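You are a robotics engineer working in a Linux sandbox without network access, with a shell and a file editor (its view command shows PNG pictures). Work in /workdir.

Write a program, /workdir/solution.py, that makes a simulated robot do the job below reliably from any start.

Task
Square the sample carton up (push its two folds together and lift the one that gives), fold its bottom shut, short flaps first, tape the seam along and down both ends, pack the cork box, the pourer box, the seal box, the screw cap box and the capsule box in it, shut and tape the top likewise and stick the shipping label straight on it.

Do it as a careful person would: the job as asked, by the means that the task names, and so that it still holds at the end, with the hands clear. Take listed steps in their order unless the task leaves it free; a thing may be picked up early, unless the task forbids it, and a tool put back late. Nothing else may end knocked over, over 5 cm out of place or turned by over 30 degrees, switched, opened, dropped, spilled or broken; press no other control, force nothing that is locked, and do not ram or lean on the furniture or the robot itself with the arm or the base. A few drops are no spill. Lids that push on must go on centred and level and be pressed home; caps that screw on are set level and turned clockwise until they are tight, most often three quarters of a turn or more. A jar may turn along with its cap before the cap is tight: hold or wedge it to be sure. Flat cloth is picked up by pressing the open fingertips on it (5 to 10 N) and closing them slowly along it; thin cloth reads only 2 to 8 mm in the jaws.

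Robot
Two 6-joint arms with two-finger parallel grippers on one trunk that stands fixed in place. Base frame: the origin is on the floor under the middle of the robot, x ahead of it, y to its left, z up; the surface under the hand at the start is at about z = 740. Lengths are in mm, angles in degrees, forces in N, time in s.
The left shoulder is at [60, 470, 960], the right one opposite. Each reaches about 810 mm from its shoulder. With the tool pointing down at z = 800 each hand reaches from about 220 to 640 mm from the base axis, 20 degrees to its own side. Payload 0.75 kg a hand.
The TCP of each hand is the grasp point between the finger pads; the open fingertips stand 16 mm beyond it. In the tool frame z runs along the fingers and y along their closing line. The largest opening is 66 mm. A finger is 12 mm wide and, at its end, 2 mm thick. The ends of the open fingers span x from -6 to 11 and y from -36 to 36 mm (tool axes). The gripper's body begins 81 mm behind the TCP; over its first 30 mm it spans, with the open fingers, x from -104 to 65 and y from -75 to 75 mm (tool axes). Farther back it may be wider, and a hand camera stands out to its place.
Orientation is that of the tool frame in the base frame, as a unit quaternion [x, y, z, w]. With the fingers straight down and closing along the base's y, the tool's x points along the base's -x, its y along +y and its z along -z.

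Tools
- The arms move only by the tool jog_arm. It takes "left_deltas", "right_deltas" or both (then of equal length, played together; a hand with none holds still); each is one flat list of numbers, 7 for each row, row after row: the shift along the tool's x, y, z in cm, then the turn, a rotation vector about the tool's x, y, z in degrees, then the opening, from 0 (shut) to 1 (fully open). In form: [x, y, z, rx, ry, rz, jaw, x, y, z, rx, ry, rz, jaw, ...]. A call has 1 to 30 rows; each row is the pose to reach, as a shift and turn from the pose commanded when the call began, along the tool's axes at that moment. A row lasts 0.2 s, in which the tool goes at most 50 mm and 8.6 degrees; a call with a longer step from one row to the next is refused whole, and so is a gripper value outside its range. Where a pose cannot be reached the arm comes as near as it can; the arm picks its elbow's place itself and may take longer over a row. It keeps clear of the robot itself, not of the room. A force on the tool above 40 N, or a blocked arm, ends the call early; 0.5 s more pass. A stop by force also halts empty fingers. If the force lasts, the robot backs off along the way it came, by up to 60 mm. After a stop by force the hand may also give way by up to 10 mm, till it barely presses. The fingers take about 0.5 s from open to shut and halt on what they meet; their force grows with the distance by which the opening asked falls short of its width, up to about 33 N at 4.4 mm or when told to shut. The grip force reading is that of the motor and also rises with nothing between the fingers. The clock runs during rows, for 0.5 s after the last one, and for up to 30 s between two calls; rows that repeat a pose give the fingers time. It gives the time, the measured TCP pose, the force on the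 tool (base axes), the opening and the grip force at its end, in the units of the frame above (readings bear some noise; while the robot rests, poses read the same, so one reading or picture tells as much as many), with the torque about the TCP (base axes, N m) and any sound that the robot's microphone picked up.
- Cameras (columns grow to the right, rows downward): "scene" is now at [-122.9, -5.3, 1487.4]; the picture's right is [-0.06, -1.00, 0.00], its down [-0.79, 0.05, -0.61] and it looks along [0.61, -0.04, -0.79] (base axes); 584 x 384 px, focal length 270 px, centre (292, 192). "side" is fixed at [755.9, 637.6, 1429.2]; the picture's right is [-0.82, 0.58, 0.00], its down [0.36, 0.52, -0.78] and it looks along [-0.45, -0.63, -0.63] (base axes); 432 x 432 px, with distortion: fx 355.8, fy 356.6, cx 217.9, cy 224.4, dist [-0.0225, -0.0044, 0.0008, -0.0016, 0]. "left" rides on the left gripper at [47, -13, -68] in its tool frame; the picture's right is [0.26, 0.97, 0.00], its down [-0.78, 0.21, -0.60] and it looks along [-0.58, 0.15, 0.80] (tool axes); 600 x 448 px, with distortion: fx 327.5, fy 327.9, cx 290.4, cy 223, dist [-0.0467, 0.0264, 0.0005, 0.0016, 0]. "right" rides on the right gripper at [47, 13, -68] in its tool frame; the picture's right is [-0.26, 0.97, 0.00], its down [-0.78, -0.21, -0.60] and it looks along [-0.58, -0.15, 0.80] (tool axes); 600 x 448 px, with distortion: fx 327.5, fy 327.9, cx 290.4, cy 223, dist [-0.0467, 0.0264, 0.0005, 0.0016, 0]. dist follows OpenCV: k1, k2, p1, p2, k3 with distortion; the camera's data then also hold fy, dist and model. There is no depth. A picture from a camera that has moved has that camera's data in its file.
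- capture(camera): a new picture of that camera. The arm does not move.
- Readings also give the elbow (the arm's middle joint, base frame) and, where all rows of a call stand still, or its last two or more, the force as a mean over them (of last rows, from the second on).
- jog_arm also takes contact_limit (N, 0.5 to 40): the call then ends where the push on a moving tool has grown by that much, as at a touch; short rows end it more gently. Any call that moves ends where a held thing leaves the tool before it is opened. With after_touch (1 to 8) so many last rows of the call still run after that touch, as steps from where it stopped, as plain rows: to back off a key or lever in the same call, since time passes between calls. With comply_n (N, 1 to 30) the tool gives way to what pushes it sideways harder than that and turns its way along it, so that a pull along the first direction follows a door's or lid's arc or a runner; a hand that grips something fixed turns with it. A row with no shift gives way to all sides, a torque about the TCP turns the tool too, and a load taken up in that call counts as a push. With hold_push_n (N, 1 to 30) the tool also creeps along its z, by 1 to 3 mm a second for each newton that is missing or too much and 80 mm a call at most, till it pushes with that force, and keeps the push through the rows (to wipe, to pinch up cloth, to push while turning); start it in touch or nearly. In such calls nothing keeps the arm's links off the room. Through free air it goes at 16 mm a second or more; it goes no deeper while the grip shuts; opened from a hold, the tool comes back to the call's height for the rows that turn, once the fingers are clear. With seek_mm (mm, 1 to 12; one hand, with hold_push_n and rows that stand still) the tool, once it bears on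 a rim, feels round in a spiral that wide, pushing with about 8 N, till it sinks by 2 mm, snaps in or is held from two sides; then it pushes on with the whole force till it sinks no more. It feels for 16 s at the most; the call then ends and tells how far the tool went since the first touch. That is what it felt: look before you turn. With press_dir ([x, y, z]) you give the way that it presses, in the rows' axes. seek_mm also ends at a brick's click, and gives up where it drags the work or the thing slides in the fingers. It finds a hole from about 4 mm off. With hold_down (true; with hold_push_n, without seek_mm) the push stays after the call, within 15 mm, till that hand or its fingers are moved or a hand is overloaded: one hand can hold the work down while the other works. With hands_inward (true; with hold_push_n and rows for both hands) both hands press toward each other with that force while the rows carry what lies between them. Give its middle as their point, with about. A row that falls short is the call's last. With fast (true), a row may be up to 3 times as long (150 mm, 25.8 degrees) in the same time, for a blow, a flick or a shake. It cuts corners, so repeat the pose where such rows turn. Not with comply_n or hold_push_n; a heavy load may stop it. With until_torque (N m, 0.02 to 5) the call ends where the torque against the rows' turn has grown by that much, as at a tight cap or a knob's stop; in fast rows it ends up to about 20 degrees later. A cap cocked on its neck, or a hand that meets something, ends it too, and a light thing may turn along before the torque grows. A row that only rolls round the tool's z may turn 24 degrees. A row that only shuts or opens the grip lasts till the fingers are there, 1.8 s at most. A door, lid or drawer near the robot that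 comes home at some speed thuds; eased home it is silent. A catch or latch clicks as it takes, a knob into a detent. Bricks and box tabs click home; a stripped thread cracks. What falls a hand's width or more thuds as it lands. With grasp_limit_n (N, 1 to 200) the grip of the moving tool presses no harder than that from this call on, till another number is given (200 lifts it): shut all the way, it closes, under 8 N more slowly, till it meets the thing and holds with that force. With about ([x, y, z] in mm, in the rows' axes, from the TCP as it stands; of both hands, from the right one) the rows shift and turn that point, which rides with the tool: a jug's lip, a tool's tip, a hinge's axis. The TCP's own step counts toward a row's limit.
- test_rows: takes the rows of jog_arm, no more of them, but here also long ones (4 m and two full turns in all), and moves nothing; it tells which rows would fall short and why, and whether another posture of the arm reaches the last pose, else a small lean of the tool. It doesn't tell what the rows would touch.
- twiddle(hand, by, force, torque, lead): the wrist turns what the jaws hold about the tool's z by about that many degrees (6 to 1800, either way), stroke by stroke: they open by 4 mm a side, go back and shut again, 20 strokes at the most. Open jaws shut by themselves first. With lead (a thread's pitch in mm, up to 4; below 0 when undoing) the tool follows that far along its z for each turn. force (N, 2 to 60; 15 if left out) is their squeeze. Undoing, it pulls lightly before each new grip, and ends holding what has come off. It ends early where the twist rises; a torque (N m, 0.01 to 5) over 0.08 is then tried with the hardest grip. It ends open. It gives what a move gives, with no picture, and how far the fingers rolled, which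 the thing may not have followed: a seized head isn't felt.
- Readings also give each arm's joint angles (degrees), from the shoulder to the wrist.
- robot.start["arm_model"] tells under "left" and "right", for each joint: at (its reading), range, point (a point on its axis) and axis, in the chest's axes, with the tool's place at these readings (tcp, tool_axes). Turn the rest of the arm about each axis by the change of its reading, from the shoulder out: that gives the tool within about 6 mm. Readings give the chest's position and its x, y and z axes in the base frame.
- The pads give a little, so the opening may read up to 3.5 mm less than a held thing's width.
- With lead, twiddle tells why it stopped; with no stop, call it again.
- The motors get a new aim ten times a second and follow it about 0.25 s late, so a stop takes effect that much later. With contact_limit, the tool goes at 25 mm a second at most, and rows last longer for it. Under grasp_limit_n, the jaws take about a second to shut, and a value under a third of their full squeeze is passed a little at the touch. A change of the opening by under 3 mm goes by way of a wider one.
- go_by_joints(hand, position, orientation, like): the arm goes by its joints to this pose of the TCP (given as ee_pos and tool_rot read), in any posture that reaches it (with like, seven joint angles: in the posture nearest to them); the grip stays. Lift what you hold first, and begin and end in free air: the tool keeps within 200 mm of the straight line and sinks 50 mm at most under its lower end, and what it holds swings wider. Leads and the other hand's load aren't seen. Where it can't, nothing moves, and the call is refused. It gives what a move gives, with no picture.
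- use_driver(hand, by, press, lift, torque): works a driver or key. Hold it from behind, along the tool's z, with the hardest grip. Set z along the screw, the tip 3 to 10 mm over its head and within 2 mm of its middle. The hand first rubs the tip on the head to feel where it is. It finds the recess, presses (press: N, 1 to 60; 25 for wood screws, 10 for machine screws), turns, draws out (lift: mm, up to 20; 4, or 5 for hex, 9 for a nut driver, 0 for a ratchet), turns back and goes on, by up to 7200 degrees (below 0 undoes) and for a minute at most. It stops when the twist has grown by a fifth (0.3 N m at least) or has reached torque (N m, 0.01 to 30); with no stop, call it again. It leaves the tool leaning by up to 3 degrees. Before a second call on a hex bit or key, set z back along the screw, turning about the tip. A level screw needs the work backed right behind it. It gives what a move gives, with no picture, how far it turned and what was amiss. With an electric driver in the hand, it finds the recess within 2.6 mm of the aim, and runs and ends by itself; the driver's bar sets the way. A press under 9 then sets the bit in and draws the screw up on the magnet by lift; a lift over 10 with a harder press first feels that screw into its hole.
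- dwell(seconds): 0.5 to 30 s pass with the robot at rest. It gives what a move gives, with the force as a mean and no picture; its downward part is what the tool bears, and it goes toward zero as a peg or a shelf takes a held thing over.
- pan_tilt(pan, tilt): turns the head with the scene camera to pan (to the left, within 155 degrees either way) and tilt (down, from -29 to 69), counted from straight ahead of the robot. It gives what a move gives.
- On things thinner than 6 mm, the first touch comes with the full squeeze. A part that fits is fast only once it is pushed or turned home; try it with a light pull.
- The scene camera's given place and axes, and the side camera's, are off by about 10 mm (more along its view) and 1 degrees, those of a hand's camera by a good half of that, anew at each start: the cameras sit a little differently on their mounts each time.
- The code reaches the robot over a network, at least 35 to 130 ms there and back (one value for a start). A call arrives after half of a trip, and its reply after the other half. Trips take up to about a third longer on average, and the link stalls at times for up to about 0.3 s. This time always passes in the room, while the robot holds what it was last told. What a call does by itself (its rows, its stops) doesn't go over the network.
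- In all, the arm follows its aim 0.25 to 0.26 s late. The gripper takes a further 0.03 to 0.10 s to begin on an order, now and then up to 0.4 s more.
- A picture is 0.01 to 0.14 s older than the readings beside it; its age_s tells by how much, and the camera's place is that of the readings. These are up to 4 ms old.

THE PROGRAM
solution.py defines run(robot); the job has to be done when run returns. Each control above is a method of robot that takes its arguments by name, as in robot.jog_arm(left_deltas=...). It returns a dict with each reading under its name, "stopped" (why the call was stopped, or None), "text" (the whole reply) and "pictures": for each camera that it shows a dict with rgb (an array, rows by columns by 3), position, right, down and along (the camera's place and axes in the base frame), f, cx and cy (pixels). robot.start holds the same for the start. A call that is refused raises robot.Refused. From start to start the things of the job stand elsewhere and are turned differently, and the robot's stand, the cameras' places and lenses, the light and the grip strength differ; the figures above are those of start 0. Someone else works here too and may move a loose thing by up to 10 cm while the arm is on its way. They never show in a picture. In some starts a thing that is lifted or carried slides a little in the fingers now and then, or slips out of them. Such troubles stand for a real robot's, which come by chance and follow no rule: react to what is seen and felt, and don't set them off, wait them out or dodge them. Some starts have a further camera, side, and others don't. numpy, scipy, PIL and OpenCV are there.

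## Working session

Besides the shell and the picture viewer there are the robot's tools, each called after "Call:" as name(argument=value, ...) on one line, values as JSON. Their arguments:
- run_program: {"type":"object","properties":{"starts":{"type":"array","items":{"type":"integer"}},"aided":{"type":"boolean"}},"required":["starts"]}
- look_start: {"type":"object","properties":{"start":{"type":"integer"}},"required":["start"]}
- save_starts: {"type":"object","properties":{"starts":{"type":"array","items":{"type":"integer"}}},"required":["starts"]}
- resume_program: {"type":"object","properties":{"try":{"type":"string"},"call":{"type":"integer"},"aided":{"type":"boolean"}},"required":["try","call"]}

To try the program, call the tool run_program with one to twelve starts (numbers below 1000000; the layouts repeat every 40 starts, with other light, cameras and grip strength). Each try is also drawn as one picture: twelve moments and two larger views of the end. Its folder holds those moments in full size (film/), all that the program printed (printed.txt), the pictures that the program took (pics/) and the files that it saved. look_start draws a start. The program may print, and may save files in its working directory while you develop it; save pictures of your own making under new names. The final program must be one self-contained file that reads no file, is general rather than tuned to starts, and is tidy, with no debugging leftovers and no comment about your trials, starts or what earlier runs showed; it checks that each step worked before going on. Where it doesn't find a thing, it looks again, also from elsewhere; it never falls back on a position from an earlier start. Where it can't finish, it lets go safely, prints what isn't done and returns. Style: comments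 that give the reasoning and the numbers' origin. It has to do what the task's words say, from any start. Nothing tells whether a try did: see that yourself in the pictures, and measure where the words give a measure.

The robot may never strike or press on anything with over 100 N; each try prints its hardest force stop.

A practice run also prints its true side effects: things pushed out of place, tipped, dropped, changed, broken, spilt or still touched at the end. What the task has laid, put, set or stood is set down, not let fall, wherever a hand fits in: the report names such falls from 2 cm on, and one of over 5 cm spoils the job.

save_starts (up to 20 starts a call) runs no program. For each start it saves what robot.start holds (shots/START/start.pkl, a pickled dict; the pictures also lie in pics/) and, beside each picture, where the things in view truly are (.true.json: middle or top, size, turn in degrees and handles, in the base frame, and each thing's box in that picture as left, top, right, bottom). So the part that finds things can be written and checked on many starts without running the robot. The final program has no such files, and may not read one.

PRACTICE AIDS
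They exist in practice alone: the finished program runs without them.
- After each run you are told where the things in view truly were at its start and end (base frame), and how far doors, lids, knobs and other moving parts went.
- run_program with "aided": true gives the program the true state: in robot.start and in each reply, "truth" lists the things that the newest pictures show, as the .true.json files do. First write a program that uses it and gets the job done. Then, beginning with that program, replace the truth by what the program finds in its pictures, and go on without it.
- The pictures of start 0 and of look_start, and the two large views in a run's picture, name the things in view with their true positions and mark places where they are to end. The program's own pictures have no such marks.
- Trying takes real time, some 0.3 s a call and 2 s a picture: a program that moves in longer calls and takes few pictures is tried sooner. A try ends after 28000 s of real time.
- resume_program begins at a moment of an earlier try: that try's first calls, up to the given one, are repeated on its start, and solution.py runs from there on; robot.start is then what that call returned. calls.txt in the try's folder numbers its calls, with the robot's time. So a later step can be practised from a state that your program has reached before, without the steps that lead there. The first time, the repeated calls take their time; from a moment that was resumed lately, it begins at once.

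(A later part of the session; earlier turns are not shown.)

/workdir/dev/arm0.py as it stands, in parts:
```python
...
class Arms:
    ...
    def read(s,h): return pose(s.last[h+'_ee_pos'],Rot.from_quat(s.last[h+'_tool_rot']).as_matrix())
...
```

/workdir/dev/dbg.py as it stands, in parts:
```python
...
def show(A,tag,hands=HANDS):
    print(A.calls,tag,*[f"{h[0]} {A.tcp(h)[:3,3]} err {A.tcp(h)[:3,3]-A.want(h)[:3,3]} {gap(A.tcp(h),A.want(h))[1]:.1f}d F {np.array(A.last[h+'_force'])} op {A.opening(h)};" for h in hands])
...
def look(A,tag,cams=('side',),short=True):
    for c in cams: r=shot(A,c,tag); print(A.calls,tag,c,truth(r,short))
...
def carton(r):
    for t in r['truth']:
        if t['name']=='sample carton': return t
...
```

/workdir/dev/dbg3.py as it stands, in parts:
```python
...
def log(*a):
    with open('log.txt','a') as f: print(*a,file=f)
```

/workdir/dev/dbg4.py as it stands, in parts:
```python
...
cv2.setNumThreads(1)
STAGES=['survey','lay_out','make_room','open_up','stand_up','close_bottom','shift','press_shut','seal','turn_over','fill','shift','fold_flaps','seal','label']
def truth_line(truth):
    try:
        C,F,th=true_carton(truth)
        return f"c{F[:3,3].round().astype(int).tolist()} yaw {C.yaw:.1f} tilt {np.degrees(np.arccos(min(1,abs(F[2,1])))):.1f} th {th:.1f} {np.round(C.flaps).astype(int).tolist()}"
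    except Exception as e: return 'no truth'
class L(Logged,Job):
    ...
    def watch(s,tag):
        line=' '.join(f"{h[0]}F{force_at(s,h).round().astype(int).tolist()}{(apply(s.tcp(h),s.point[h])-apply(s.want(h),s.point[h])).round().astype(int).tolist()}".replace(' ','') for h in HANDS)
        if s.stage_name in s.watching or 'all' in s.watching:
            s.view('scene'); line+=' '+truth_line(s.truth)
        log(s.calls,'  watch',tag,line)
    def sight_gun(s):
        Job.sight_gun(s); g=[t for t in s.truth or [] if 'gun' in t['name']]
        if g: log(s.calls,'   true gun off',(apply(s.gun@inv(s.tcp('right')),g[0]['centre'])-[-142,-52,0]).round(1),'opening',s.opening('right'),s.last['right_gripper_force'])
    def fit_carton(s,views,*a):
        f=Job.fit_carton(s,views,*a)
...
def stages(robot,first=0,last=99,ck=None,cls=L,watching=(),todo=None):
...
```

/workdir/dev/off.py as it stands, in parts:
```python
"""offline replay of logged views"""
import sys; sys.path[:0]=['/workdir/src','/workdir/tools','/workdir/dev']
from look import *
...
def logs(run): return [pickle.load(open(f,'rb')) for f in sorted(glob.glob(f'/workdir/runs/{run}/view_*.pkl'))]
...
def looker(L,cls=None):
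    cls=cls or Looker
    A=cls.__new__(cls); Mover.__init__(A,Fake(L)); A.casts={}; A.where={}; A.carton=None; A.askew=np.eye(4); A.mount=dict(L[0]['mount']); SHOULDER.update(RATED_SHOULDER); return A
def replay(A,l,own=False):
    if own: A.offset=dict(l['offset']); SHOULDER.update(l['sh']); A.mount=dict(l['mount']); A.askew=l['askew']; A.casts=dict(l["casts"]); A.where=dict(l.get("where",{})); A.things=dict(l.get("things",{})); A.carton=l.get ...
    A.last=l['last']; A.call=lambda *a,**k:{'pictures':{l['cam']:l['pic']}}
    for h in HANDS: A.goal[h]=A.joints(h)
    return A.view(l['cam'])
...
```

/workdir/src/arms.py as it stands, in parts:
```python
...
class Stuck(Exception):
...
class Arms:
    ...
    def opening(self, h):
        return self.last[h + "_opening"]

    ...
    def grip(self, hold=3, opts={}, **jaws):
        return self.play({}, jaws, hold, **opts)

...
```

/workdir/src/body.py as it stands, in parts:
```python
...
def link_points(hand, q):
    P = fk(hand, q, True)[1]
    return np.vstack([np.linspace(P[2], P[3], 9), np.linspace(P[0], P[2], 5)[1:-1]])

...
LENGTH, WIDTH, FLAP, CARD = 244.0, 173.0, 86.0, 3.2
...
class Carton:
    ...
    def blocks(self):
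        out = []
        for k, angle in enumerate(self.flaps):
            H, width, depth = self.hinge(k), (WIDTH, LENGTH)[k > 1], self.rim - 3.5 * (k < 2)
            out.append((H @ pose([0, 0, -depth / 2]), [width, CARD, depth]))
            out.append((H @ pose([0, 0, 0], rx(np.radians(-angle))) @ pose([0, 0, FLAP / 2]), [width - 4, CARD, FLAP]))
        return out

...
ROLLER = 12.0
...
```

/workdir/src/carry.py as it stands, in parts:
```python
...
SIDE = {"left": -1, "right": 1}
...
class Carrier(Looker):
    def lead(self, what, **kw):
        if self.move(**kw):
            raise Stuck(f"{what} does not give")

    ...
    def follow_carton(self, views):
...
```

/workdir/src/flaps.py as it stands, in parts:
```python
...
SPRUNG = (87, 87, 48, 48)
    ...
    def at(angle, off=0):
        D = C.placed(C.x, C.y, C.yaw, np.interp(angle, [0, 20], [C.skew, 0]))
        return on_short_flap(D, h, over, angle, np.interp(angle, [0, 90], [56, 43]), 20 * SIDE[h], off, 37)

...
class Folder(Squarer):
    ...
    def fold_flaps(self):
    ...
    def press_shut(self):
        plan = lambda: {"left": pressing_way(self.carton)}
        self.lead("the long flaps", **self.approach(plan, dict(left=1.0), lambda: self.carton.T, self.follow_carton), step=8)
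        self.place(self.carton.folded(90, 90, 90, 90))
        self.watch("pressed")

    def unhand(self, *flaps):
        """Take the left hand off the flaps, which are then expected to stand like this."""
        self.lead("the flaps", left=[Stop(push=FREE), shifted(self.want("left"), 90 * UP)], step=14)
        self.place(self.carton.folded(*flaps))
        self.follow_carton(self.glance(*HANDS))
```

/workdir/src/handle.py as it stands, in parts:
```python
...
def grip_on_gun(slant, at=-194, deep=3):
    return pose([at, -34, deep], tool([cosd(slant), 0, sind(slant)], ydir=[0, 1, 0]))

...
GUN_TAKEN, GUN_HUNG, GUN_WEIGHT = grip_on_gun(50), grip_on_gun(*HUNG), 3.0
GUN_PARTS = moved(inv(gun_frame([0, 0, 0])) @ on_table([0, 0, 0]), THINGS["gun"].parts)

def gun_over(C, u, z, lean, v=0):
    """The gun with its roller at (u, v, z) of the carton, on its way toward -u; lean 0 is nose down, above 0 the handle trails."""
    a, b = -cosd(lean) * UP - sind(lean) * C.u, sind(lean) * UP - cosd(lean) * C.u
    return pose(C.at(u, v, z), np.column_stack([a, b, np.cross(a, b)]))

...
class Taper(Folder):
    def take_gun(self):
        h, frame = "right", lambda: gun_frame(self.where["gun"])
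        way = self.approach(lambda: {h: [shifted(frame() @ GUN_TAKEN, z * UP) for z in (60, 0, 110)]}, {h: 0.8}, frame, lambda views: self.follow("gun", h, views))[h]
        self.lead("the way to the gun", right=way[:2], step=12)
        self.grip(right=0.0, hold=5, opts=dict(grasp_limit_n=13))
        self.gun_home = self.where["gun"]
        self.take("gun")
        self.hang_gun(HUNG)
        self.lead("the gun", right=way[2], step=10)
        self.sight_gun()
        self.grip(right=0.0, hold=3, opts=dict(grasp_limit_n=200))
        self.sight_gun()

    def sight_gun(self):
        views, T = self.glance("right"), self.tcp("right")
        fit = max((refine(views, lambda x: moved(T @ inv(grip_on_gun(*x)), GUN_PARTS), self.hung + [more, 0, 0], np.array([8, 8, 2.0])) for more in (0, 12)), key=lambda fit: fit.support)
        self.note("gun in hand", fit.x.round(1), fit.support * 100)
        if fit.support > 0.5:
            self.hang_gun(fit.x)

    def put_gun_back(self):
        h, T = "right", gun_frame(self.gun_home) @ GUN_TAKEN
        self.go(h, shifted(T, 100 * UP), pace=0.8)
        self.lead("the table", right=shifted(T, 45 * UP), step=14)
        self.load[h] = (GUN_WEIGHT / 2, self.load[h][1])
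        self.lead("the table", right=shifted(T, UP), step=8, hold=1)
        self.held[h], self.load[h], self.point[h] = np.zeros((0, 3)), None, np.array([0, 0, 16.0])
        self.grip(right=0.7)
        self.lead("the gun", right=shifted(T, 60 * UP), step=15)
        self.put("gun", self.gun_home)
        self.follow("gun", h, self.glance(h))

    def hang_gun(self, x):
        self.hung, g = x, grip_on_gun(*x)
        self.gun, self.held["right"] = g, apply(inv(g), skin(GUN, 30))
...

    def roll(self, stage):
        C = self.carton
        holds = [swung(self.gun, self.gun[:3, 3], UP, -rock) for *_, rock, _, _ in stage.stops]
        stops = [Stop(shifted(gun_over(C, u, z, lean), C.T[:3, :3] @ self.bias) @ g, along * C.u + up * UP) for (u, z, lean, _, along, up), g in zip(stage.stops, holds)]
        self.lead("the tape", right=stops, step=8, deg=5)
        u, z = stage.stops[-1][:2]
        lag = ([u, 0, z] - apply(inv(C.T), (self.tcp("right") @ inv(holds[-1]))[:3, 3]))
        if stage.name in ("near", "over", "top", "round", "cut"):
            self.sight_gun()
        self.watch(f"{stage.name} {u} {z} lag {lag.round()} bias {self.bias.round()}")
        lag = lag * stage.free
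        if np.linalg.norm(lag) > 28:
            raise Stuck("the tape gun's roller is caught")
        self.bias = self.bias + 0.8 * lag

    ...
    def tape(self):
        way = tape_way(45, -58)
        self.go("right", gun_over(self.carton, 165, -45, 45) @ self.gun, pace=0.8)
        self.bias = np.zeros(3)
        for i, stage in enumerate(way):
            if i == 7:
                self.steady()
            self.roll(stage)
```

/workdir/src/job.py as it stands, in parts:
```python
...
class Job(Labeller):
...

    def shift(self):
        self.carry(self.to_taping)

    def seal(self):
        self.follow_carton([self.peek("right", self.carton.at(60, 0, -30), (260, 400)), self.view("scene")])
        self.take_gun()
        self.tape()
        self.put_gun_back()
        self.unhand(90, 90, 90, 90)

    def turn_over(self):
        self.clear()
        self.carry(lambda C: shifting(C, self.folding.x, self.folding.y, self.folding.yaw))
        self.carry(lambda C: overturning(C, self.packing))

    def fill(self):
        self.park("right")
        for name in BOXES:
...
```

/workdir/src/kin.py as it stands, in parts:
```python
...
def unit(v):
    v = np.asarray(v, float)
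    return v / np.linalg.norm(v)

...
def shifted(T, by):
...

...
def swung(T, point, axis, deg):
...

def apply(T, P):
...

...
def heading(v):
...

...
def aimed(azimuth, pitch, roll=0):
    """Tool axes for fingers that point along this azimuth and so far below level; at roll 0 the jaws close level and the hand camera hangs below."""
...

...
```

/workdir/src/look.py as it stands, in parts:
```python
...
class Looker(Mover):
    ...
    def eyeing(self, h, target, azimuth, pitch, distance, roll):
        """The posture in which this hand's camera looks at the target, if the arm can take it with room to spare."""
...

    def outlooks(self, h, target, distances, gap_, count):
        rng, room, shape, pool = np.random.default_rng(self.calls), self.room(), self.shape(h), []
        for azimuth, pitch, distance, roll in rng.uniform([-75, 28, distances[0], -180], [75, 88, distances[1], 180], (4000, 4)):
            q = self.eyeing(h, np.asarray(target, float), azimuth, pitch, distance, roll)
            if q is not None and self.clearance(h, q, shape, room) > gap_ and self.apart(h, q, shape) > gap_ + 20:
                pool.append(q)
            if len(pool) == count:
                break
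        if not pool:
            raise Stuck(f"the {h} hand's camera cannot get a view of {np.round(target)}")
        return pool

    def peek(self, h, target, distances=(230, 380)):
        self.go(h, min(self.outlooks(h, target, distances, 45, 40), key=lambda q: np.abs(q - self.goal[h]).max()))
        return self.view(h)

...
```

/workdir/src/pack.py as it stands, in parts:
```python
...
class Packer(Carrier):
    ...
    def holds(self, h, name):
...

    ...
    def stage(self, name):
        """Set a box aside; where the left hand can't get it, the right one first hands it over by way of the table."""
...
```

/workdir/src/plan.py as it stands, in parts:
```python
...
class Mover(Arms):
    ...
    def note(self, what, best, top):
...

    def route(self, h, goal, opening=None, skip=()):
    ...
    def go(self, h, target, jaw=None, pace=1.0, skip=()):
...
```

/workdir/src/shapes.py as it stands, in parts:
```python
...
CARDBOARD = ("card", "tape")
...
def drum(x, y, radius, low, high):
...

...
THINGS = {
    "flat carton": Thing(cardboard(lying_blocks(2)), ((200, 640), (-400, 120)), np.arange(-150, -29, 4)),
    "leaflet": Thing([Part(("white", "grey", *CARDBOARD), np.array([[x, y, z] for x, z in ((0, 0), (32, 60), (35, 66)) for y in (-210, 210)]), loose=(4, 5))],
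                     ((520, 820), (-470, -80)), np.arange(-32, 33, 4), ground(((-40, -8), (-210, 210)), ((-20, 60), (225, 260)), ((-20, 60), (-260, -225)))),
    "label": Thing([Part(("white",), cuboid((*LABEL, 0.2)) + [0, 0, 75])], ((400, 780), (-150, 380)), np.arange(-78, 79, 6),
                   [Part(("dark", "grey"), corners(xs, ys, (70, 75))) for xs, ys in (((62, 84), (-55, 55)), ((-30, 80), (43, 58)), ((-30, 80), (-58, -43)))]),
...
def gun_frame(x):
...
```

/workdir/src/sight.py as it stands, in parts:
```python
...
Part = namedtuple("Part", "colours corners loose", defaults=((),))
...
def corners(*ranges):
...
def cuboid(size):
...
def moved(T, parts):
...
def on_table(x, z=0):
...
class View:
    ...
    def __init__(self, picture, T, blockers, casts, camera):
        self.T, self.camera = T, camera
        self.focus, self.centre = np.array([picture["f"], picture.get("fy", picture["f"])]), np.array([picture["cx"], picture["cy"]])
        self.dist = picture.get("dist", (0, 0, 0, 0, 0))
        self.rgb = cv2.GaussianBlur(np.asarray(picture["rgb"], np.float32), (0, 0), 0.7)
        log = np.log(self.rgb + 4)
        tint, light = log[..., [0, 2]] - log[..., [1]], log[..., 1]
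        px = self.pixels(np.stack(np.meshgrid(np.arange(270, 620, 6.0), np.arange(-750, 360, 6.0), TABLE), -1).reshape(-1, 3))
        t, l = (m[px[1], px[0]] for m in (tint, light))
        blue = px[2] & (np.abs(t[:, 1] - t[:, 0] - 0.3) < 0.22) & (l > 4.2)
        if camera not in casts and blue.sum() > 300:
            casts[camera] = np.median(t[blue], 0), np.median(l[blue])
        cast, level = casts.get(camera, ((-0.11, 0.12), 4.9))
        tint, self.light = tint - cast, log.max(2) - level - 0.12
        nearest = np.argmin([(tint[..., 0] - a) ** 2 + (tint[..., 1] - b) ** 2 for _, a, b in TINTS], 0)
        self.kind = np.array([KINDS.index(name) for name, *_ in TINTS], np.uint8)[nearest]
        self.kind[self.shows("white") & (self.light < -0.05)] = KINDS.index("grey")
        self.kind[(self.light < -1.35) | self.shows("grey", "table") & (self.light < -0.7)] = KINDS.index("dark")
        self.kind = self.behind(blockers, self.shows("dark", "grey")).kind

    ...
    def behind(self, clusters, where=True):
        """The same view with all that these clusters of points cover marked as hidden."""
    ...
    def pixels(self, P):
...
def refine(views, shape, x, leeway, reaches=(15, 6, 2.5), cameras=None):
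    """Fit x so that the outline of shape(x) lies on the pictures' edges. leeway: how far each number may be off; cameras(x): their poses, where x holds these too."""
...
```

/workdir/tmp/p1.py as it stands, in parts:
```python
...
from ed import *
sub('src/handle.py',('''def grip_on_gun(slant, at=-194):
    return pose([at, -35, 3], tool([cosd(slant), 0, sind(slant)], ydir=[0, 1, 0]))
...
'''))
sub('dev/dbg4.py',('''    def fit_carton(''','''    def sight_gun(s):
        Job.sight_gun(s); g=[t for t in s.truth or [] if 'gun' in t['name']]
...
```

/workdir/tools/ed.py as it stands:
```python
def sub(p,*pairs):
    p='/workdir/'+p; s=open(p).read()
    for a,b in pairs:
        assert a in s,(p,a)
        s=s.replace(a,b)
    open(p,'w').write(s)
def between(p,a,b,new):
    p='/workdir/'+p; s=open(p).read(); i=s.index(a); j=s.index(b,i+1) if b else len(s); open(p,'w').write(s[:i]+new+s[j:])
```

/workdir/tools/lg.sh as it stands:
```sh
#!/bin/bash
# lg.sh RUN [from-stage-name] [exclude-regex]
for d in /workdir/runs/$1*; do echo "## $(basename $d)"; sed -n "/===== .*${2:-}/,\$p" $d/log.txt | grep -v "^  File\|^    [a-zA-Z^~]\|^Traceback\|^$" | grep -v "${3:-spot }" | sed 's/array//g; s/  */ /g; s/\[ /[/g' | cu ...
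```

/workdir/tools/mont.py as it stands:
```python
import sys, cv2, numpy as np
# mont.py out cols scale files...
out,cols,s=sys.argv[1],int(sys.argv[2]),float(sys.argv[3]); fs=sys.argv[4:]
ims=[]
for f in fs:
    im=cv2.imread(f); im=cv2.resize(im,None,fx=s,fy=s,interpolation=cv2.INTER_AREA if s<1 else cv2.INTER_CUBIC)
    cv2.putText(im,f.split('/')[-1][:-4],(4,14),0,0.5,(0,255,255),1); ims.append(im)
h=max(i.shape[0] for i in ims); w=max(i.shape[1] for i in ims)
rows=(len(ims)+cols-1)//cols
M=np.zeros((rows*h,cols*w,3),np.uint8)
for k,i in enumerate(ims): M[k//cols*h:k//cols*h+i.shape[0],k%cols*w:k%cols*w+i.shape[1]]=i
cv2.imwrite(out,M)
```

View /workdir/tmp/a.png

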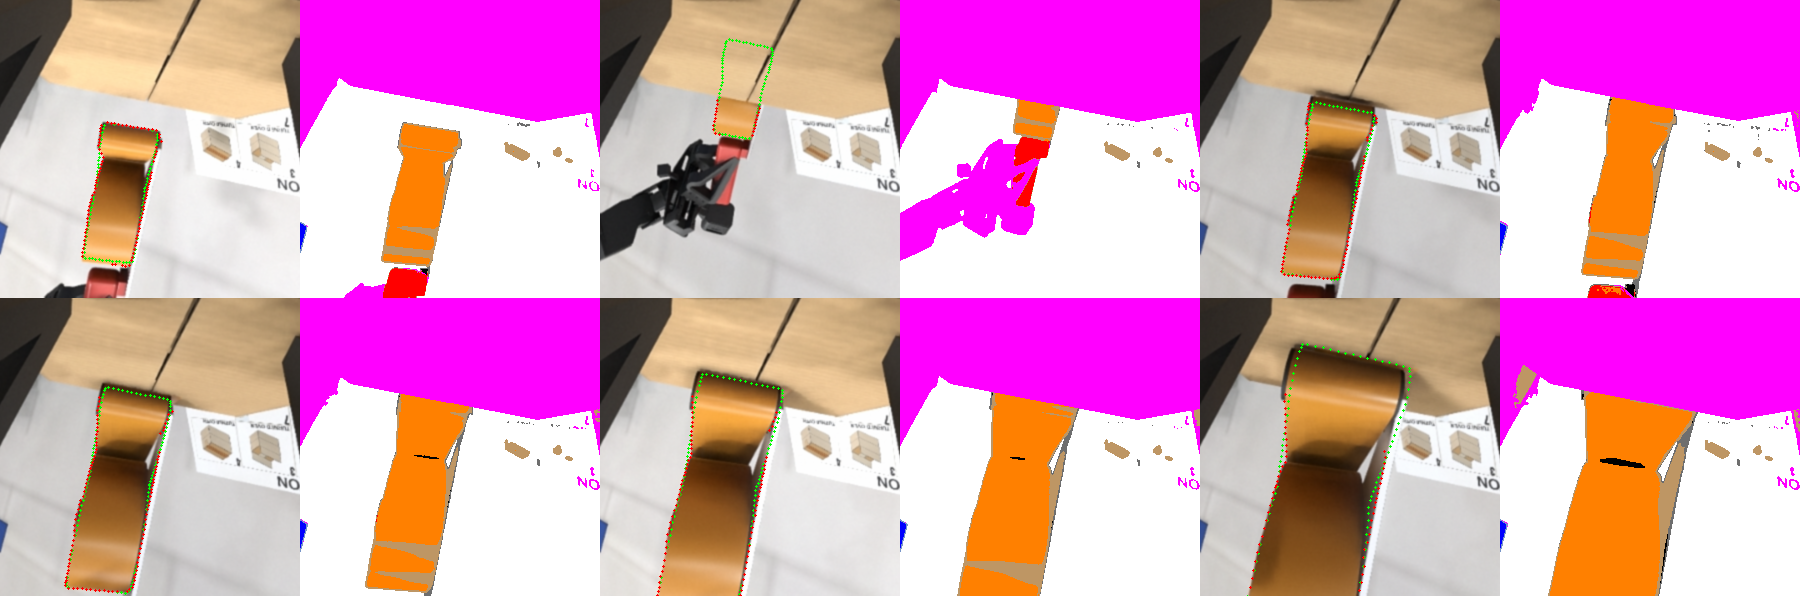

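```bash
cd /workdir; export OMP_NUM_THREADS=1 OPENBLAS_NUM_THREADS=1; python - <<'E'
import sys; sys.path.insert(0,'tools')
from ed import *
sub('src/sight.py',('''        nearest = np.argmin(''','''        self.warmth = tint[..., 0] - tint[..., 1]
        nearest = np.argmin('''))
sub('src/look.py',('''    def outlooks(self, h, target, distances, gap_, count):''','''    def outlooks(self, h, target, distances, gap_, count, faces=()):'''),
('''            q = self.eyeing(h, np.asarray(target, float), azimuth, pitch, distance, roll)
''','''            if any(aimed(heading(target - SHOULDER[h]) + azimuth, pitch)[:, 2] @ normal > -0.5 for normal in faces):
                continue
            q = self.eyeing(h, np.asarray(target, float), azimuth, pitch, distance, roll)
'''),
('''    def peek(self, h, target, distances=(230, 380)):
        self.go(h, min(self.outlooks(h, target, distances, 45, 40), key''','''    def peek(self, h, target, distances=(230, 380), faces=()):
        """A view of the target from a posture near the present one; faces with these normals are to show."""
        self.go(h, min(self.outlooks(h, target, distances, 45, 40, faces), key'''))
sub('src/handle.py',('''GUN_PARTS = moved(inv(gun_frame([0, 0, 0])) @ on_table([0, 0, 0]), THINGS["gun"].parts)''',
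'''GUN_PARTS = [Part((*CARDBOARD, "red", "yellow"), drum(-103, -61, 53.5, -24.5, 24.5)),
             Part(CARDBOARD, np.vstack([drum(0, 0, ROLLER, -24, 24), corners((-62, -60), (-30, -28), (-24, 24))]))]'''),
('''        self.sight_gun()
        self.grip(right=0.0, hold=3, opts=dict(grasp_limit_n=200))
        self.sight_gun()
''','''        self.grip(right=0.0, hold=3, opts=dict(grasp_limit_n=200))
'''),
('''        if stage.name in ("near", "over", "top", "round", "cut"):
            self.sight_gun()
''',''),
('''        u, z = stage.stops[-1][:2]
''','''        u, z = stage.stops[-1][:2]
        if stage.name in ("over", "top") and u > -30:
            self.sight_gun(0.3)
            holds[-1] = swung(self.gun, self.gun[:3, 3], UP, -stage.stops[-1][3])
'''),
('''        self.go("right", gun_over(self.carton, 165, -45, 45) @ self.gun, pace=0.8)
''','''        self.go("right", gun_over(self.carton, 125, 45, 20) @ self.gun, pace=0.8)
        if not self.sight_gun(6):
            raise Stuck("the tape gun hangs askew")
        self.lead("the tape gun", right=[gun_over(self.carton, *stop) @ self.gun for stop in ((165, 20, 35), (165, -45, 45))], step=20)
'''))
between('src/handle.py','    def sight_gun(self):','    def put_gun_back','''    def sight_gun(self, slide):
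        """The left camera looks along the seam at the roller and the roll. That tells how the gun sits in the right hand, in which it may have slid so far."""
        view, T = self.view("left").behind([apply(B, cuboid(np.add(size, 3))) for B, size in self.carton.blocks()]), self.tcp("right")
        shape = lambda x: moved(swung(T @ inv(grip_on_gun(*x[:3])), T[:3, 3], self.carton.v, x[3]), GUN_PARTS)
        fit = refine([view], shape, [*self.hung, 0], np.array([4, slide, 3, 2.0]), (30, 12, 4, 2))
        self.note("gun in hand", fit.x.round(1), fit.support * 100)
        if fit.support > 0.35:
            self.hang_gun(fit.x[:3])
        return fit.support > 0.35

''')
s=open('src/handle.py').read()
s+='''
    def bare_stretches(self):
        """Look at the seam and both end walls; returns the names of those that show bare card where the tape belongs."""
        C, across = self.carton, np.r_[-8:9:4, -62:-44:4, 46:63:4]
        views = [self.peek(h, C.at(90 * SIDE[h], 0, -20), (250, 400), (SIDE[h] * C.u, UP)) for h in HANDS] + [self.view("scene")]
        self.follow_carton(views)
        C, bare = self.carton, []
        faces = {"seam": (UP, [(u, CARD / 2) for u in range(-110, 111, 10)]),
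                 **{h + " end": (SIDE[h] * C.u, [(SIDE[h] * (LENGTH + CARD) / 2, z) for z in range(-12, -70, -7)]) for h in HANDS}}
        for name, (normal, stations) in faces.items():
            P, excess = np.array([[C.at(u, v, z) for v in across] for u, z in stations]), np.full(len(stations), -1.0)
            for view in views:
                col, row, inside = view.pixels(P)
                seen, warmth = inside & (view.kind[row, col] > 0), view.warmth[row, col]
                if unit(view.T[:3, 3] - P.mean((0, 1))) @ normal > 0.25:
                    for k in np.flatnonzero(seen[:, :5].all(1) & (seen[:, 5:].sum(1) > 4)):
                        excess[k] = max(excess[k], np.median(warmth[k, :5]) - np.median(warmth[k, 5:][seen[k, 5:]]))
            self.note("tape " + name, (100 * excess).astype(int).tolist(), None)
            if np.count_nonzero(np.abs(excess[:5 if "end" in name else None]) < 0.18) > 1:
                bare.append(name)
        return bare
'''
open('src/handle.py','w').write(s)
between('src/job.py','    def seal(self):','    def turn_over','''    def seal(self):
        for _ in range(3):
            self.press_shut()
            self.follow_carton([self.peek("right", self.carton.at(60, 0, -30), (260, 400)), self.view("scene")])
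            self.take_gun()
            self.tape()
            self.put_gun_back()
            self.unhand(90, 90, 90, 90)
            bare = self.bare_stretches()
            if not bare:
                return
        raise Stuck("the tape does not take on the " + " and the ".join(bare))

''')
sub('src/job.py',('''    def shift(self):''','''    def close_top(self):
        self.fold_flaps()
        self.unhand(*SPRUNG)

    def shift(self):'''))
sub('dev/dbg4.py',("'shift','press_shut','seal','turn_over','fill','shift','fold_flaps','seal','label']","'shift','nothing','seal','turn_over','fill','shift','close_top','seal','label']"),
('''    def sight_gun(s):
        Job.sight_gun(s); g=[t for t in s.truth or [] if 'gun' in t['name']]
        if g: log(s.calls,'   true gun off',(apply(s.gun@inv(s.tcp('right')),g[0]['centre'])-[-142,-52,0]).round(1),'opening',s.opening('right'),s.last['right_gripper_force'])
''','''    def nothing(s): pass
    def true_roller(s):
        g=[t for t in s.truth or [] if 'gun' in t['name']]
        if not g or not len(s.held['right']): return ''
        c,hd=np.array(g[0]['centre']),np.array(g[0]['handles'][0]); G=s.tcp('right')@inv(s.gun)
        R=Rot.align_vectors([unit(c-hd),G[:3,1]],[unit([92.,-18,0]),[0,1,0]],weights=[100,1])[0].as_matrix()
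        return f" roller {apply(inv(s.carton.T),c-R@[-141.5,-52,0]).round().astype(int).tolist()} op {s.opening('right')}"
'''),
("line+=' '+truth_line(s.truth)","line+=' '+truth_line(s.truth)+s.true_roller()"))
E
cat > solution.py <<'E'
import sys; sys.path.insert(0,'/workdir/dev')
from dbg4 import *
def run(robot):
    stages(robot,8,14,ck='072_start10_s6',watching=('seal','close_top'))
E
cat src/pack.py src/label.py
```

```text
from carry import *

FLOOR = CARD + 3.5
BOX_WEIGHT = 1.0
# u of the middle, v of the edge that lands first, side toward which the box lies from that edge, what it stands on, and the tilt that mostly suits.
Slot = namedtuple("Slot", "u v side under tilt")
SLOTS = {"cork": Slot(55, -25, 1, None, 30), "pourer": Slot(55, -24, 1, "cork", 30), "seal": Slot(-48, 30, 1, None, 0),
         "screw cap": Slot(-50, -6, -1, None, 0), "capsule": Slot(-49, -7, -1, "screw cap", 0)}
# end: which way round; tilt along the box and lean across it; slack: how much wider than the box the jaws open.
Grip = namedtuple("Grip", "end tilt lean slack", defaults=(0, 17))

def grips(tilts, leans=(0,)):
    return [Grip(end, tilt, lean, slack) for lean in leans for slack in ((17, 10) if lean == 0 else (20,)) for tilt in tilts for end in (0, 1)]

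ANY_GRIP = grips((0, 15, -15, 30, -30, 42, -42, 52, -52), (0, 12, -12, 22, -22))

def grip_on_box(name, tilt, lean=0):
    return pose([0, 0, BOXES[name][2] / 2 - 5 - abs(lean) / 4], rx(np.radians(lean)) @ aimed(0, 90 - tilt))

def jaw_for(name, slack):
    return min(1.0, (BOXES[name][1] + slack) / 66)

def pick_way(name, x, grip):
    T = on_table(x, BOXES[name][2] / 2) @ pose([0, 0, 0], yawed(180 * grip.end)) @ grip_on_box(name, grip.tilt, grip.lean)
    return [shifted(T, 55 * UP), shifted(T, 20 * UP), T]

def in_slot(C, name, roll, reverse):
    slot, (_, width, height) = SLOTS[name], BOXES[name]
    edge = C.T @ pose([slot.u, slot.v, FLOOR + (BOXES[slot.under][2] if slot.under else 0) - C.rim], rx(np.radians(slot.side * roll)))
    return edge @ pose([0, slot.side * width / 2, height / 2], yawed(180 * reverse))

def slot_way(C, name, tilt, roll, reverse, lean):
    """From the slot up to above the flaps; on the way the hand leans by `lean` toward its own end of the carton, which spares reach."""
    T = shifted(in_slot(C, name, roll, reverse) @ grip_on_box(name, tilt), 3 * UP)
    rise = TABLE + UPRIGHT + FLAP + 55 + lean / 2 - T[2, 3]
    leans = -lean * np.array([0, 0, 0, 0, 0.15, 0.35, 0.55, 0.8, 1])
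    return [shifted(swung(T, T[:3, 3], C.v, a), z * UP - 1.6 * a * C.u) for z, a in zip(np.linspace(0, rise, 9), leans)]

class Packer(Carrier):
    def slot_plan(self, name, C):
        """The reserve, the hand's tilt and its way into the box's slot. The walls are taken thick, so no point slips through them."""
        walls = [(C.hinge(k) @ pose([0, -25, FLAP - 100]), [LENGTH + 100, 50, 200]) for k in range(4)]
        room = Blocks(FIXED + walls + [(in_slot(C, n, 0, 0), BOXES[n]) for n in list(BOXES)[:list(BOXES).index(name)]])
        hand, best = hand_points(BOXES[name][1] + 8), (-2, None, None)
        for tilt, reverse, lean, roll in product((0, 8, 26, 33, 40, -8), (0, 1), (0, 12, 24, 36), range(0, 33, 3)):
            way = slot_way(C, name, tilt, roll, reverse, lean)
            value = self.rate("left", way, hand, room, best[0] + 0.4)
            if value > best[0] + 0.4:
                box = skin([(inv(grip_on_box(name, tilt)), BOXES[name])], 35)
                value = min(value, *(room.distance(apply(T, box)) for T in way[1:]))
            if value > best[0] + 0.4:
                best = (value, tilt, way)
        return best

    def best_grip(self, h, name, x, options, room, enough=6):
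        return best_of(options, lambda grip, floor: self.rate(h, pick_way(name, x, grip), hand_points(66 * jaw_for(name, grip.slack)), room, floor), enough)

    def holds(self, h, name):
        return abs(self.opening(h) - (BOXES[name][1] - 2)) < 4.5

    def pick(self, h, name, options):
        """Take the box with one of these grips and return that; None if the box has moved to where none will do, or didn't stay in the hand."""
        for _ in range(4):
            value, grip = self.best_grip(h, name, self.where[name], options, self.room([name]))
            if value < -1:
                return None
            self.go(h, pick_way(name, self.where[name], grip)[0], jaw=jaw_for(name, grip.slack))
            self.settle(h, tol=1.5)
            off = self.spot(name, self.glance(h))
            if off is None:
                self.seek(name, h)
            elif off < 12:
                break
        else:
            return None
        way = pick_way(name, self.where[name], grip)
        self.note("pick " + name, grip, value)
        if not self.move(**{h: way}, step=14):
            self.grip(**{h: 0.0}, hold=4)
            if self.holds(h, name):
                self.held[h], self.load[h] = skin([(inv(grip_on_box(name, grip.tilt)), BOXES[name])], 30), (BOX_WEIGHT, np.zeros(3))
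                if not self.move(**{h: way[0]}, step=20) and self.holds(h, name):
                    self.take(name)
                    return grip
        self.empty(h, jaw_for(name, 17))
        self.move(**{h: way[0]}, step=20)
        self.seek(name, h)

    def empty(self, h, jaw):
        self.held[h], self.load[h] = np.zeros((0, 3)), None
        self.grip(**{h: jaw}, hold=2)

    def release(self, h, name, way):
        """Lower the box along the way (given from its end), let go and come back."""
        self.go(h, way[-1])
        self.settle(h, tol=1.5)
        self.watch("over")
        self.move(**{h: way[-2::-1]}, step=22)
        self.watch("down")
        self.empty(h, jaw_for(name, 8))
        self.move(**{h: way[1:]}, step=30)

    def pack(self, name):
        _, tilt, way = self.slot_plan(name, self.carton)
        options = grips([tilt + off for off in (0, -6, 6, -12, 12)])
        for _ in range(4):
            grip = self.pick("left", name, options)
            if grip:
                break
            self.stage(name)
        dip = BOXES[name][0] / 2 * sind(abs(grip.tilt - tilt))
        self.release("left", name, [shifted(T, dip * UP) for T in way])

    def free_spot(self, h, name, tilt):
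        """Where this hand can set the box down, held at this tilt, so that the left hand can take it from there as it needs to. The left hand also keeps it out of the way."""
        room, final = self.room([name]), h == "left"
        later = self.room([name, "flat carton"], carton=self.packing.blocks()) if final else room
        taken = Blocks([block for other, blocks in self.things.items() if other != name for block in blocks])
        next_grips = grips([SLOTS[name].tilt] if final else [0, 20, -20])[:6 - 4 * final]

        def rate(option, floor):
            x, own = option[0], bulk(name, option[0])
            outline = skin(own, 25)
            value = min(taken.distance(outline) - 12, self.inside_table(outline), Blocks(own).distance(self.keep_out) - 6 if final else 99)
            if value > max(floor, 0):
                value = min(value, self.best_grip(h, name, x, [option[1]], room)[0])
            if value > max(floor, 0):
                value = min(value, self.best_grip("left", name, x, next_grips, later, 10)[0])
            return value

        spots = sorted(product(range(200, 620, 20), range(100, 460, 20) if final else range(-100, 140, 20)),
                       key=lambda p: np.hypot(p[0] - 400, 1.5 * (p[1] - 400)) * final - p[1] * (not final))
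        spots = [p for p in spots if min(taken.distance(np.array([[*p, TABLE + 10]])) - 33, self.inside_table(np.array(p)) - 21) > 0]
        return self.choose(f"set the {name} box aside", (((*p, yaw), Grip(0, tilt, 0, 8)) for p in spots for yaw in range(0, 360, 30)), rate, 9)

    def stage(self, name):
        """Set a box aside; where the left hand can't get it, the right one first hands it over by way of the table."""
        for _ in range(5):
            room = self.room([name])
            values = {h: self.best_grip(h, name, self.where[name], ANY_GRIP, room)[0] for h in HANDS}
            h = "left" if values["left"] >= min(2, values["right"]) else "right"
            if h == "right":
                self.park("left")
            grip = self.pick(h, name, ANY_GRIP)
            if grip:
                x, down = self.free_spot(h, name, grip.tilt)
                self.release(h, name, [shifted(T, (1 + abs(grip.lean) / 4) * UP) for T in pick_way(name, x, down)[::-1]])
                self.put(name, x)
                if self.spot(name, self.glance(h)) is None:
                    self.seek(name, h)
                if h == "left":
                    return
                self.park(h)
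        raise Stuck(f"the {name} box cannot be moved")

    def clear(self):
        """Set aside the boxes that lie where the carton or the hands have to go, the easiest to take first."""
        for _ in range(10):
            names = [name for name in BOXES if name in self.where and Blocks(self.things[name]).distance(self.keep_out) < 6]
            if not names:
                return
            self.stage(max(names, key=lambda name: min(6, self.best_grip("left", name, self.where[name], ANY_GRIP, self.room([name]))[0]) + self.where[name][1] / 1e3))
        raise Stuck("there is no room for the boxes")
from handle import *

LABEL_V = 43.0
PINCH = 13.0

def pinch(frame, x, z, pitch, skew, roll):
    """Jaws above and below the label's near edge. They tip about its short axis only, so it bends but doesn't twist."""
    return frame @ pose([x, 0, z], ry(np.radians(pitch))) @ tip_at([0, 0, 0], aimed(skew, 0, roll))

class Labeller(Taper):
    def label_ways(self, L, skew, roll, pitch):
        edge, spot = PINCH - LABEL[0] / 2, self.carton.T @ pose([0, LABEL_V, 0])
        at = pinch(L, edge, 0, pitch, skew, roll)
        take = [shifted(at, -35 * L[:3, 0]), at] + [pinch(L, edge - z / 3, z, pitch, skew, roll) for z in (30, 110)]
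        lay = [pinch(spot, u, z, p, skew, roll) for u, z, p in ((-30, 85, 16), (-30, 52, 16), (-36, 38, 19), (-41, 22, 25), (-43, 11, 29), (-75, 11, 29), (-95, 50, 29))]
        return take, lay

    def take_label(self):
        h, frame, style = "left", lambda: on_table(self.where["label"], 75), {}

        def plan():
            room, shape = self.room(), hand_points(23, 20)
            options = [(skew, roll, pitch) for skew in (0, -15, -30, 15, -45, -55) for pitch in (16, 22, 28) for roll in (90, -90)]
            style[h] = self.choose("take the label", options, lambda o, floor: min(self.rate(h, way, shape, room, floor) for way in self.label_ways(frame(), *o)), 7)
            return {h: self.label_ways(frame(), *style[h])[0]}

        take = self.approach(plan, {h: 0.35}, frame, lambda views: self.follow("label", h, views))[h]
        self.lead("the way to the label", left=take[:2], step=10)
        self.settle(h)
        self.grip(left=0.0)
        self.lead("the label", left=take[2:], step=10)
        return self.label_ways(frame(), *style[h])[1]

    def stick_label(self, lay):
        C = self.carton
        self.go("left", lay[0])
        self.settle("left")
        self.lead("the label", left=lay[1:5], step=6)
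        self.watch("laid")
        tip = lambda u, z, azimuth, pitch, roll: tip_at(C.at(u, LABEL_V, z), aimed(C.yaw + azimuth, pitch, roll))
        options = [(azimuth, pitch, roll) for azimuth in (160, 135, 110) for pitch in (55, 45) for roll in (0, 180)]
        style = self.choose("press the label", options, lambda o, floor: min(self.ease("right", [tip(-47, 0, *o)]), self.rate(
            "right", [tip(40, 25, *o)], hand_points(33), self.room(), floor, self.goal["left"])))
        press = lambda u: [Stop(tip(u, 12, *style), FREE), tip(u, 5, *style), Stop(push=-6 * UP)]
        self.go("right", tip(42, 35, *style), jaw=0.5)
        self.settle("right", tol=1.5)
        self.lead("the label", right=press(42), step=8)
        self.lead("the label", left=[Stop(jaw=0.15), *lay[5:]], step=8)
        self.go("left", REST["left"])
        for u in (26, 9, -9, -28, -47):
            self.lead("the label", right=[Stop(push=FREE), shifted(self.want("right"), 8 * UP)] + press(u), step=12)
        self.lead("the label", right=[Stop(push=FREE), shifted(self.want("right"), 50 * UP)], step=15)
```

Call:
resume_program(try="072_start10", call=242, aided=true)

```text
start 10: the program ran to its end; ended at 483 s after 59 calls; force stops 0; side effects: none; picture: runs/078_start10/film.png
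truly, at the start (base frame, mm): sample carton middle [414.0, -164.0, 742.0], turned -87.0 degrees; cork box middle [443.0, 165.0, 759.0], turned -163.0 degrees; sample carton inside top [369.0, -167.0, 828.0], turned -87.0 degrees; pourer box middle [429.0, 56.0, 760.0], turned -40.0 degrees; seal box middle [549.0, 268.0, 757.0], turned 93.0 degrees; screw cap box middle [306.0, 205.0, 758.0], turned 39.0 degrees; capsule box middle [380.0, 312.0, 760.0], turned 1.0 degrees; shipping label middle [603.0, 74.0, 815.0], turned -54.0 degrees; label feeder middle [624.0, 89.0, 777.0], turned -54.0 degrees; sample carton left bottom flap middle [322.0, -134.0, 749.0], turned to 0.0 degrees (shut 90.0, open 0.0); sample carton front bottom flap middle [320.0, -170.0, 742.0], turned to 0.0 degrees (shut 90.0, open 0.0); sample carton left wall middle [412.0, -129.0, 749.0], turned to 2.0 degrees (shut 90.0, open 0.0); sample carton left top flap middle [502.0, -124.0, 749.0], turned to 0.0 degrees (shut 90.0, open 0.0); sample carton back bottom flap middle [330.0, -339.0, 752.0], turned to 0.0 degrees (shut 90.0, open 0.0); sample carton front top flap middle [508.0, -159.0, 742.0], turned to 0.0 degrees (shut 90.0, open 0.0); sample carton back wall middle [423.0, -334.0, 752.0], turned to 178.0 degrees (shut 90.0, open 0.0)
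truly, at the end (base frame, mm): sample carton middle [311.0, -255.0, 876.0], turned -46.0 degrees; cork box middle [443.0, 165.0, 759.0], turned -163.0 degrees; sample carton inside top [373.0, -195.0, 921.0], turned -46.0 degrees; pourer box middle [457.0, 380.0, 760.0], turned 120.0 degrees; seal box middle [549.0, 268.0, 757.0], turned 93.0 degrees; screw cap box middle [306.0, 205.0, 758.0], turned 39.0 degrees; capsule box middle [380.0, 312.0, 760.0], turned 1.0 degrees; shipping label middle [603.0, 74.0, 815.0], turned -54.0 degrees; sample carton left bottom flap middle [319.0, -139.0, 923.0], turned to 90.0 degrees (shut 90.0, open 0.0); sample carton back bottom flap middle [405.0, -165.0, 927.0], turned to 90.3 degrees (shut 90.0, open 0.0); sample carton back wall middle [436.0, -135.0, 876.0], turned to 90.3 degrees (shut 90.0, open 0.0); sample carton left wall middle [289.0, -107.0, 876.0], turned to 89.7 degrees (shut 90.0, open 0.0); sample carton front bottom flap middle [342.0, -225.0, 927.0], turned to 90.2 degrees (shut 90.0, open 0.0); sample carton right bottom flap middle [428.0, -252.0, 923.0], turned to 90.0 degrees (shut 90.0, open 0.0); red tape gun middle [566.0, -643.0, 769.0], turned 20.0 degrees; sample carton back top flap middle [436.0, -135.0, 783.0], turned to 0.2 degrees (shut 90.0, open 0.0)
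truly, parts that move: sample carton left bottom flap turns from 90 (shut) to 0 (open) degrees: 0 at the start, 0 to 90 on the way, 90 at the end; sample carton front bottom flap turns from 90 (shut) to 0 (open) degrees: 0 at the start, 0 to 90.3 on the way, 90.2 at the end; sample carton left wall turns from 90 (shut) to 0 (open) degrees: 2 at the start, 2 to 89.9 on the way, 89.7 at the end; sample carton left top flap turns from 90 (shut) to 0 (open) degrees: 0 at the start, 0 to 0 on the way, 0 at the end; sample carton back bottom flap turns from 90 (shut) to 0 (open) degrees: 0 at the start, 0 to 90.3 on the way, 90.3 at the end; sample carton front top flap turns from 90 (shut) to 0 (open) degrees: 0 at the start, -0.2 to 0 on the way, -0.2 at the end; sample carton back wall turns from 90 (shut) to 0 (open) degrees: 178 at the start, 90.1 to 178 on the way, 90.3 at the end; sample carton right wall turns from 90 (shut) to 0 (open) degrees: 89.9 at the start, 89.7 to 89.9 on the way, 89.7 at the end
FAILED seal Stuck('the right arm met something on its way: stopped in row 30 (right hand): the held thing left the tool; the commanded pose is now the measured one')
```

```bash
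cd /workdir; W=250 tools/lg.sh 078_start10 | sed 's/lF[^ ]* //; s/c\[.*th [0-9.]* //' | cut -c1-170 | head -50; tail -4 runs/078_start10/calls.txt
```

```text
## 078_start10
240 ===== 8 seal t 378.1 cpu 1
245 v1 carton [371.4 -195.6 -46.3 0.5 87. 87.1 48.8 50.8] 85.3
245 true [87, 87, 50, 51]
246 force {'left': [0.5, -6.5, 30.0]}
247 watch pressed rF[0,0,1][0,0,-2] [90, 90, 90, 90]
248 force {'left': [0.8, -5.7, 29.6]}
250 v4 carton [370.4 -197. -46.6 -0.1 90. 90. 90.3 93.3] 82.9
250 true [90, 90, 90, 90]
251 force {'left': [-0.8, -4.1, 28.5]}
252 force {'left': [0.4, -4.1, 27.7]}
261 v7 gun in hand [39.4 -198.9 8.6 1.1] 60.2
264 watch near 152 -55 lag [1. -4. -3.] bias [0. 0. 0.] rF[-1,-1,0][2,3,3] [90, 90, 90, 90] roller [151, 8, -48] op 21.6
265 REPLY None ['heard: rip']
266 watch wall 136 -40 lag [2. 5. -7.] bias [0. -3. -3.] rF[-4,8,-1][-3,0,10] [90, 90, 90, 90] roller [135, -1, -34] op 23.2
267 force {'left': [-1.3, 1.7, 28.3]}
267 REPLY None ['heard: rip']
268 watch wall 136 -12 lag [2. 2. -4.] bias [0. 1. -8.] rF[-4,9,-2][-4,-1,12] [90, 90, 90, 90] roller [135, 1, -8] op 23.2
269 REPLY None ['heard: rip']
270 v11 gun in hand [38.9 -198.8 10.1 2.3] 55.7
271 watch over 108 24 lag [16. -5. 8.] bias [0. 3. -11.] rF[0,0,0][-10,14,4] [90, 90, 90, 90] roller [85, 9, 19] op 21.8
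272 REPLY None ['heard: rip']
273 v13 gun in hand [38.6 -198.7 10.7 3.4] 60.9
274 watch top 80 14 lag [-3. 2. 5.] bias [14. -2. -5.] rF[0,1,-9][-8,7,1] [90, 90, 90, 90] roller [66, 0, 14] op 21.6
275 REPLY None ['heard: rip']
276 v15 gun in hand [38.7 -198.7 10.5 1.8] 67.1
277 watch top 40 14 lag [-1. 2. 5.] bias [11. 0. -5.] rF[0,1,-9][-9,7,1] [90, 90, 90, 90] roller [24, -1, 14] op 21.6
278 REPLY None ['heard: rip']
279 v17 gun in hand [38.3 -198.7 11. 2.2] 66.1
280 watch top -15 14 lag [0. -0. 5.] bias [11. 2. -5.] rF[0,1,-8][-9,7,1] [90, 90, 90, 90] roller [-33, 2, 14] op 21.6
281 v18 steady the carton (-70, -60, 35, 0) 15.6
284 REPLY None ['heard: rip']
285 watch top -65 14 lag [-1. -5. 3.] bias [11. 2. -5.] rF[-2,0,-8][-4,10,2] [90, 90, 90, 90] roller [-83, 4, 14] op 21.6
286 REPLY None ['heard: rip, rip']
287 watch top -112 14 lag [-12. -2. 2.] bias [11. -2. -5.] rF[-3,1,-8][4,2,3] [90, 90, 90, 90] roller [-107, 1, 12] op 21.8
289 watch round -146 -10 lag [-0. 3. 12.] bias [1. -4. -5.] rF[-1,0,0][0,2,-7] [90, 90, 90, 90] roller [-150, -4, -25] op 21.6
290 REPLY None ['heard: rip, rip']
291 watch wall -136 -35 lag [-9. 8. -1.] bias [1. -2. 4.] rF[5,-3,-1][1,-10,-3] [90, 90, 90, 90] roller [-138, -5, -42] op 22.4
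293 watch wall -136 -62 lag [-8. 2. -0.] bias [1. 5. 3.] rF[5,-3,-1][0,-10,-3] [90, 90, 90, 90] roller [-137, 0, -70] op 22.4
294 REPLY None ['heard: snap']
295 watch cut -230 -30 lag [-1. -7. -2.] bias [1. 6. 3.] rF[0,0,1][1,0,-1] [90, 90, 90, 90] roller [-246, 11, -31] op 22.4
297 REPLY stopped in row 30 (right hand): the held thing left the tool; the commanded pose is now the measured one ['heard: thud']
 ~~~~~~~~~~~~~~~^^
arms.Stuck: the right arm met something on its way: stopped in row 30 (right hand): the held thing left the tool; the commanded pose is now the measured one
298 468.4 s jog_arm
299 468.4 s capture
300 476.6 s jog_arm
301 483.4 s jog_arm
```

```bash
cd /workdir; export OMP_NUM_THREADS=1 OPENBLAS_NUM_THREADS=1; cat > tmp/g5.py <<'E'
import sys; sys.path[:0]=['/workdir/src','/workdir/dev']
from off import *
from job import *
np.set_printoptions(precision=1,suppress=True,linewidth=200)
L=logs('078_start10'); A=looker(L,Job); replay(A,L[-1],True); A.hang_gun(np.array([38.3,-198.7,11])); A.jaw['right']=0; A.jaw['left']=0
T=gun_frame([641,-633,4])@GUN_TAKEN; goal=ik('right',shifted(T,100*UP))
R=A.route('right',goal,0); P=[A.goal['right']]+R
for q in P: print(np.degrees(q))
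for a,b in zip(P,P[1:]):
    for q in np.linspace(a,b,9)[1:]:
        G=fk('right',q)@inv(A.gun); print(G[:3,3],'down in gun',G[:3,:3].T@-UP, 'own arm',cdist(apply(fk('right',q),A.held['right']),link_points('right',q)).min().round())
E
python tmp/g5.py; python tools/mont.py tmp/a.png 2 1 runs/078_start10/film/1[01]*.png
```

```text
[ 92.3  22.6  64.6 -45.5  84.5  40.4]
[ 92.3 -17.4  64.6 -45.5  84.5  40.4]
[-34.7 -17.8 109.5  28.2  58.4 132.8]
[-30.1   8.3 131.5  76.4  21.7  77.3]
[218.5 -22.1 937.5] down in gun [ 0.9  0.4 -0.1] own arm 116.0
[218.5 -21.9 976.4] down in gun [ 0.9  0.3 -0.1] own arm 116.0
[ 218.6  -25.  1015.1] down in gun [ 0.9  0.3 -0.2] own arm 116.0
[ 218.9  -31.5 1053.4] down in gun [ 1.   0.2 -0.2] own arm 116.0
[ 219.3  -41.3 1091. ] down in gun [ 0.9  0.1 -0.3] own arm 116.0
[ 219.8  -54.3 1127.6] down in gun [ 0.9  0.1 -0.3] own arm 116.0
[ 220.4  -70.4 1162.9] down in gun [ 0.9  0.  -0.4] own arm 116.0
[ 221.2  -89.6 1196.6] down in gun [ 0.9 -0.1 -0.4] own arm 116.0
[ 265.8  -89.  1159.5] down in gun [ 0.9 -0.3 -0.3] own arm 116.0
[ 319.   -97.8 1130.2] down in gun [ 0.9 -0.4 -0.1] own arm 116.0
[ 381.7 -120.  1110.3] down in gun [ 0.8 -0.6  0.1] own arm 116.0
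[ 452.8 -163.1 1099.3] down in gun [ 0.7 -0.6  0.3] own arm 116.0
[ 525.5 -235.3 1094.4] down in gun [ 0.6 -0.6  0.6] own arm 116.0
[ 586.6 -341.5 1091.5] down in gun [ 0.4 -0.5  0.8] own arm 116.0
[ 618.7 -479.3 1085.7] down in gun [ 0.3 -0.3  0.9] own arm 116.0
[ 605.3 -635.5 1072.4] down in gun [0.2 0.  1. ] own arm 116.0
[ 625.5 -620.1 1054.4] down in gun [0.2 0.  1. ] own arm 116.0
[ 641.5 -610.4 1035.2] down in gun [0.1 0.  1. ] own arm 116.0
[ 653.6 -606.  1013.3] down in gun [0.1 0.  1. ] own arm 116.0
[ 661.8 -606.4  987.6] down in gun [0.1 0.  1. ] own arm 116.0
[ 665.6 -610.4  957.3] down in gun [0.1 0.  1. ] own arm 116.0
[ 664.4 -617.   922. ] down in gun [0.1 0.  1. ] own arm 116.0
[ 657.4 -624.9  881.5] down in gun [0.1 0.  1. ] own arm 116.0
[ 643.8 -632.8  836.5] down in gun [0.2 0.  1. ] own arm 116.0
```

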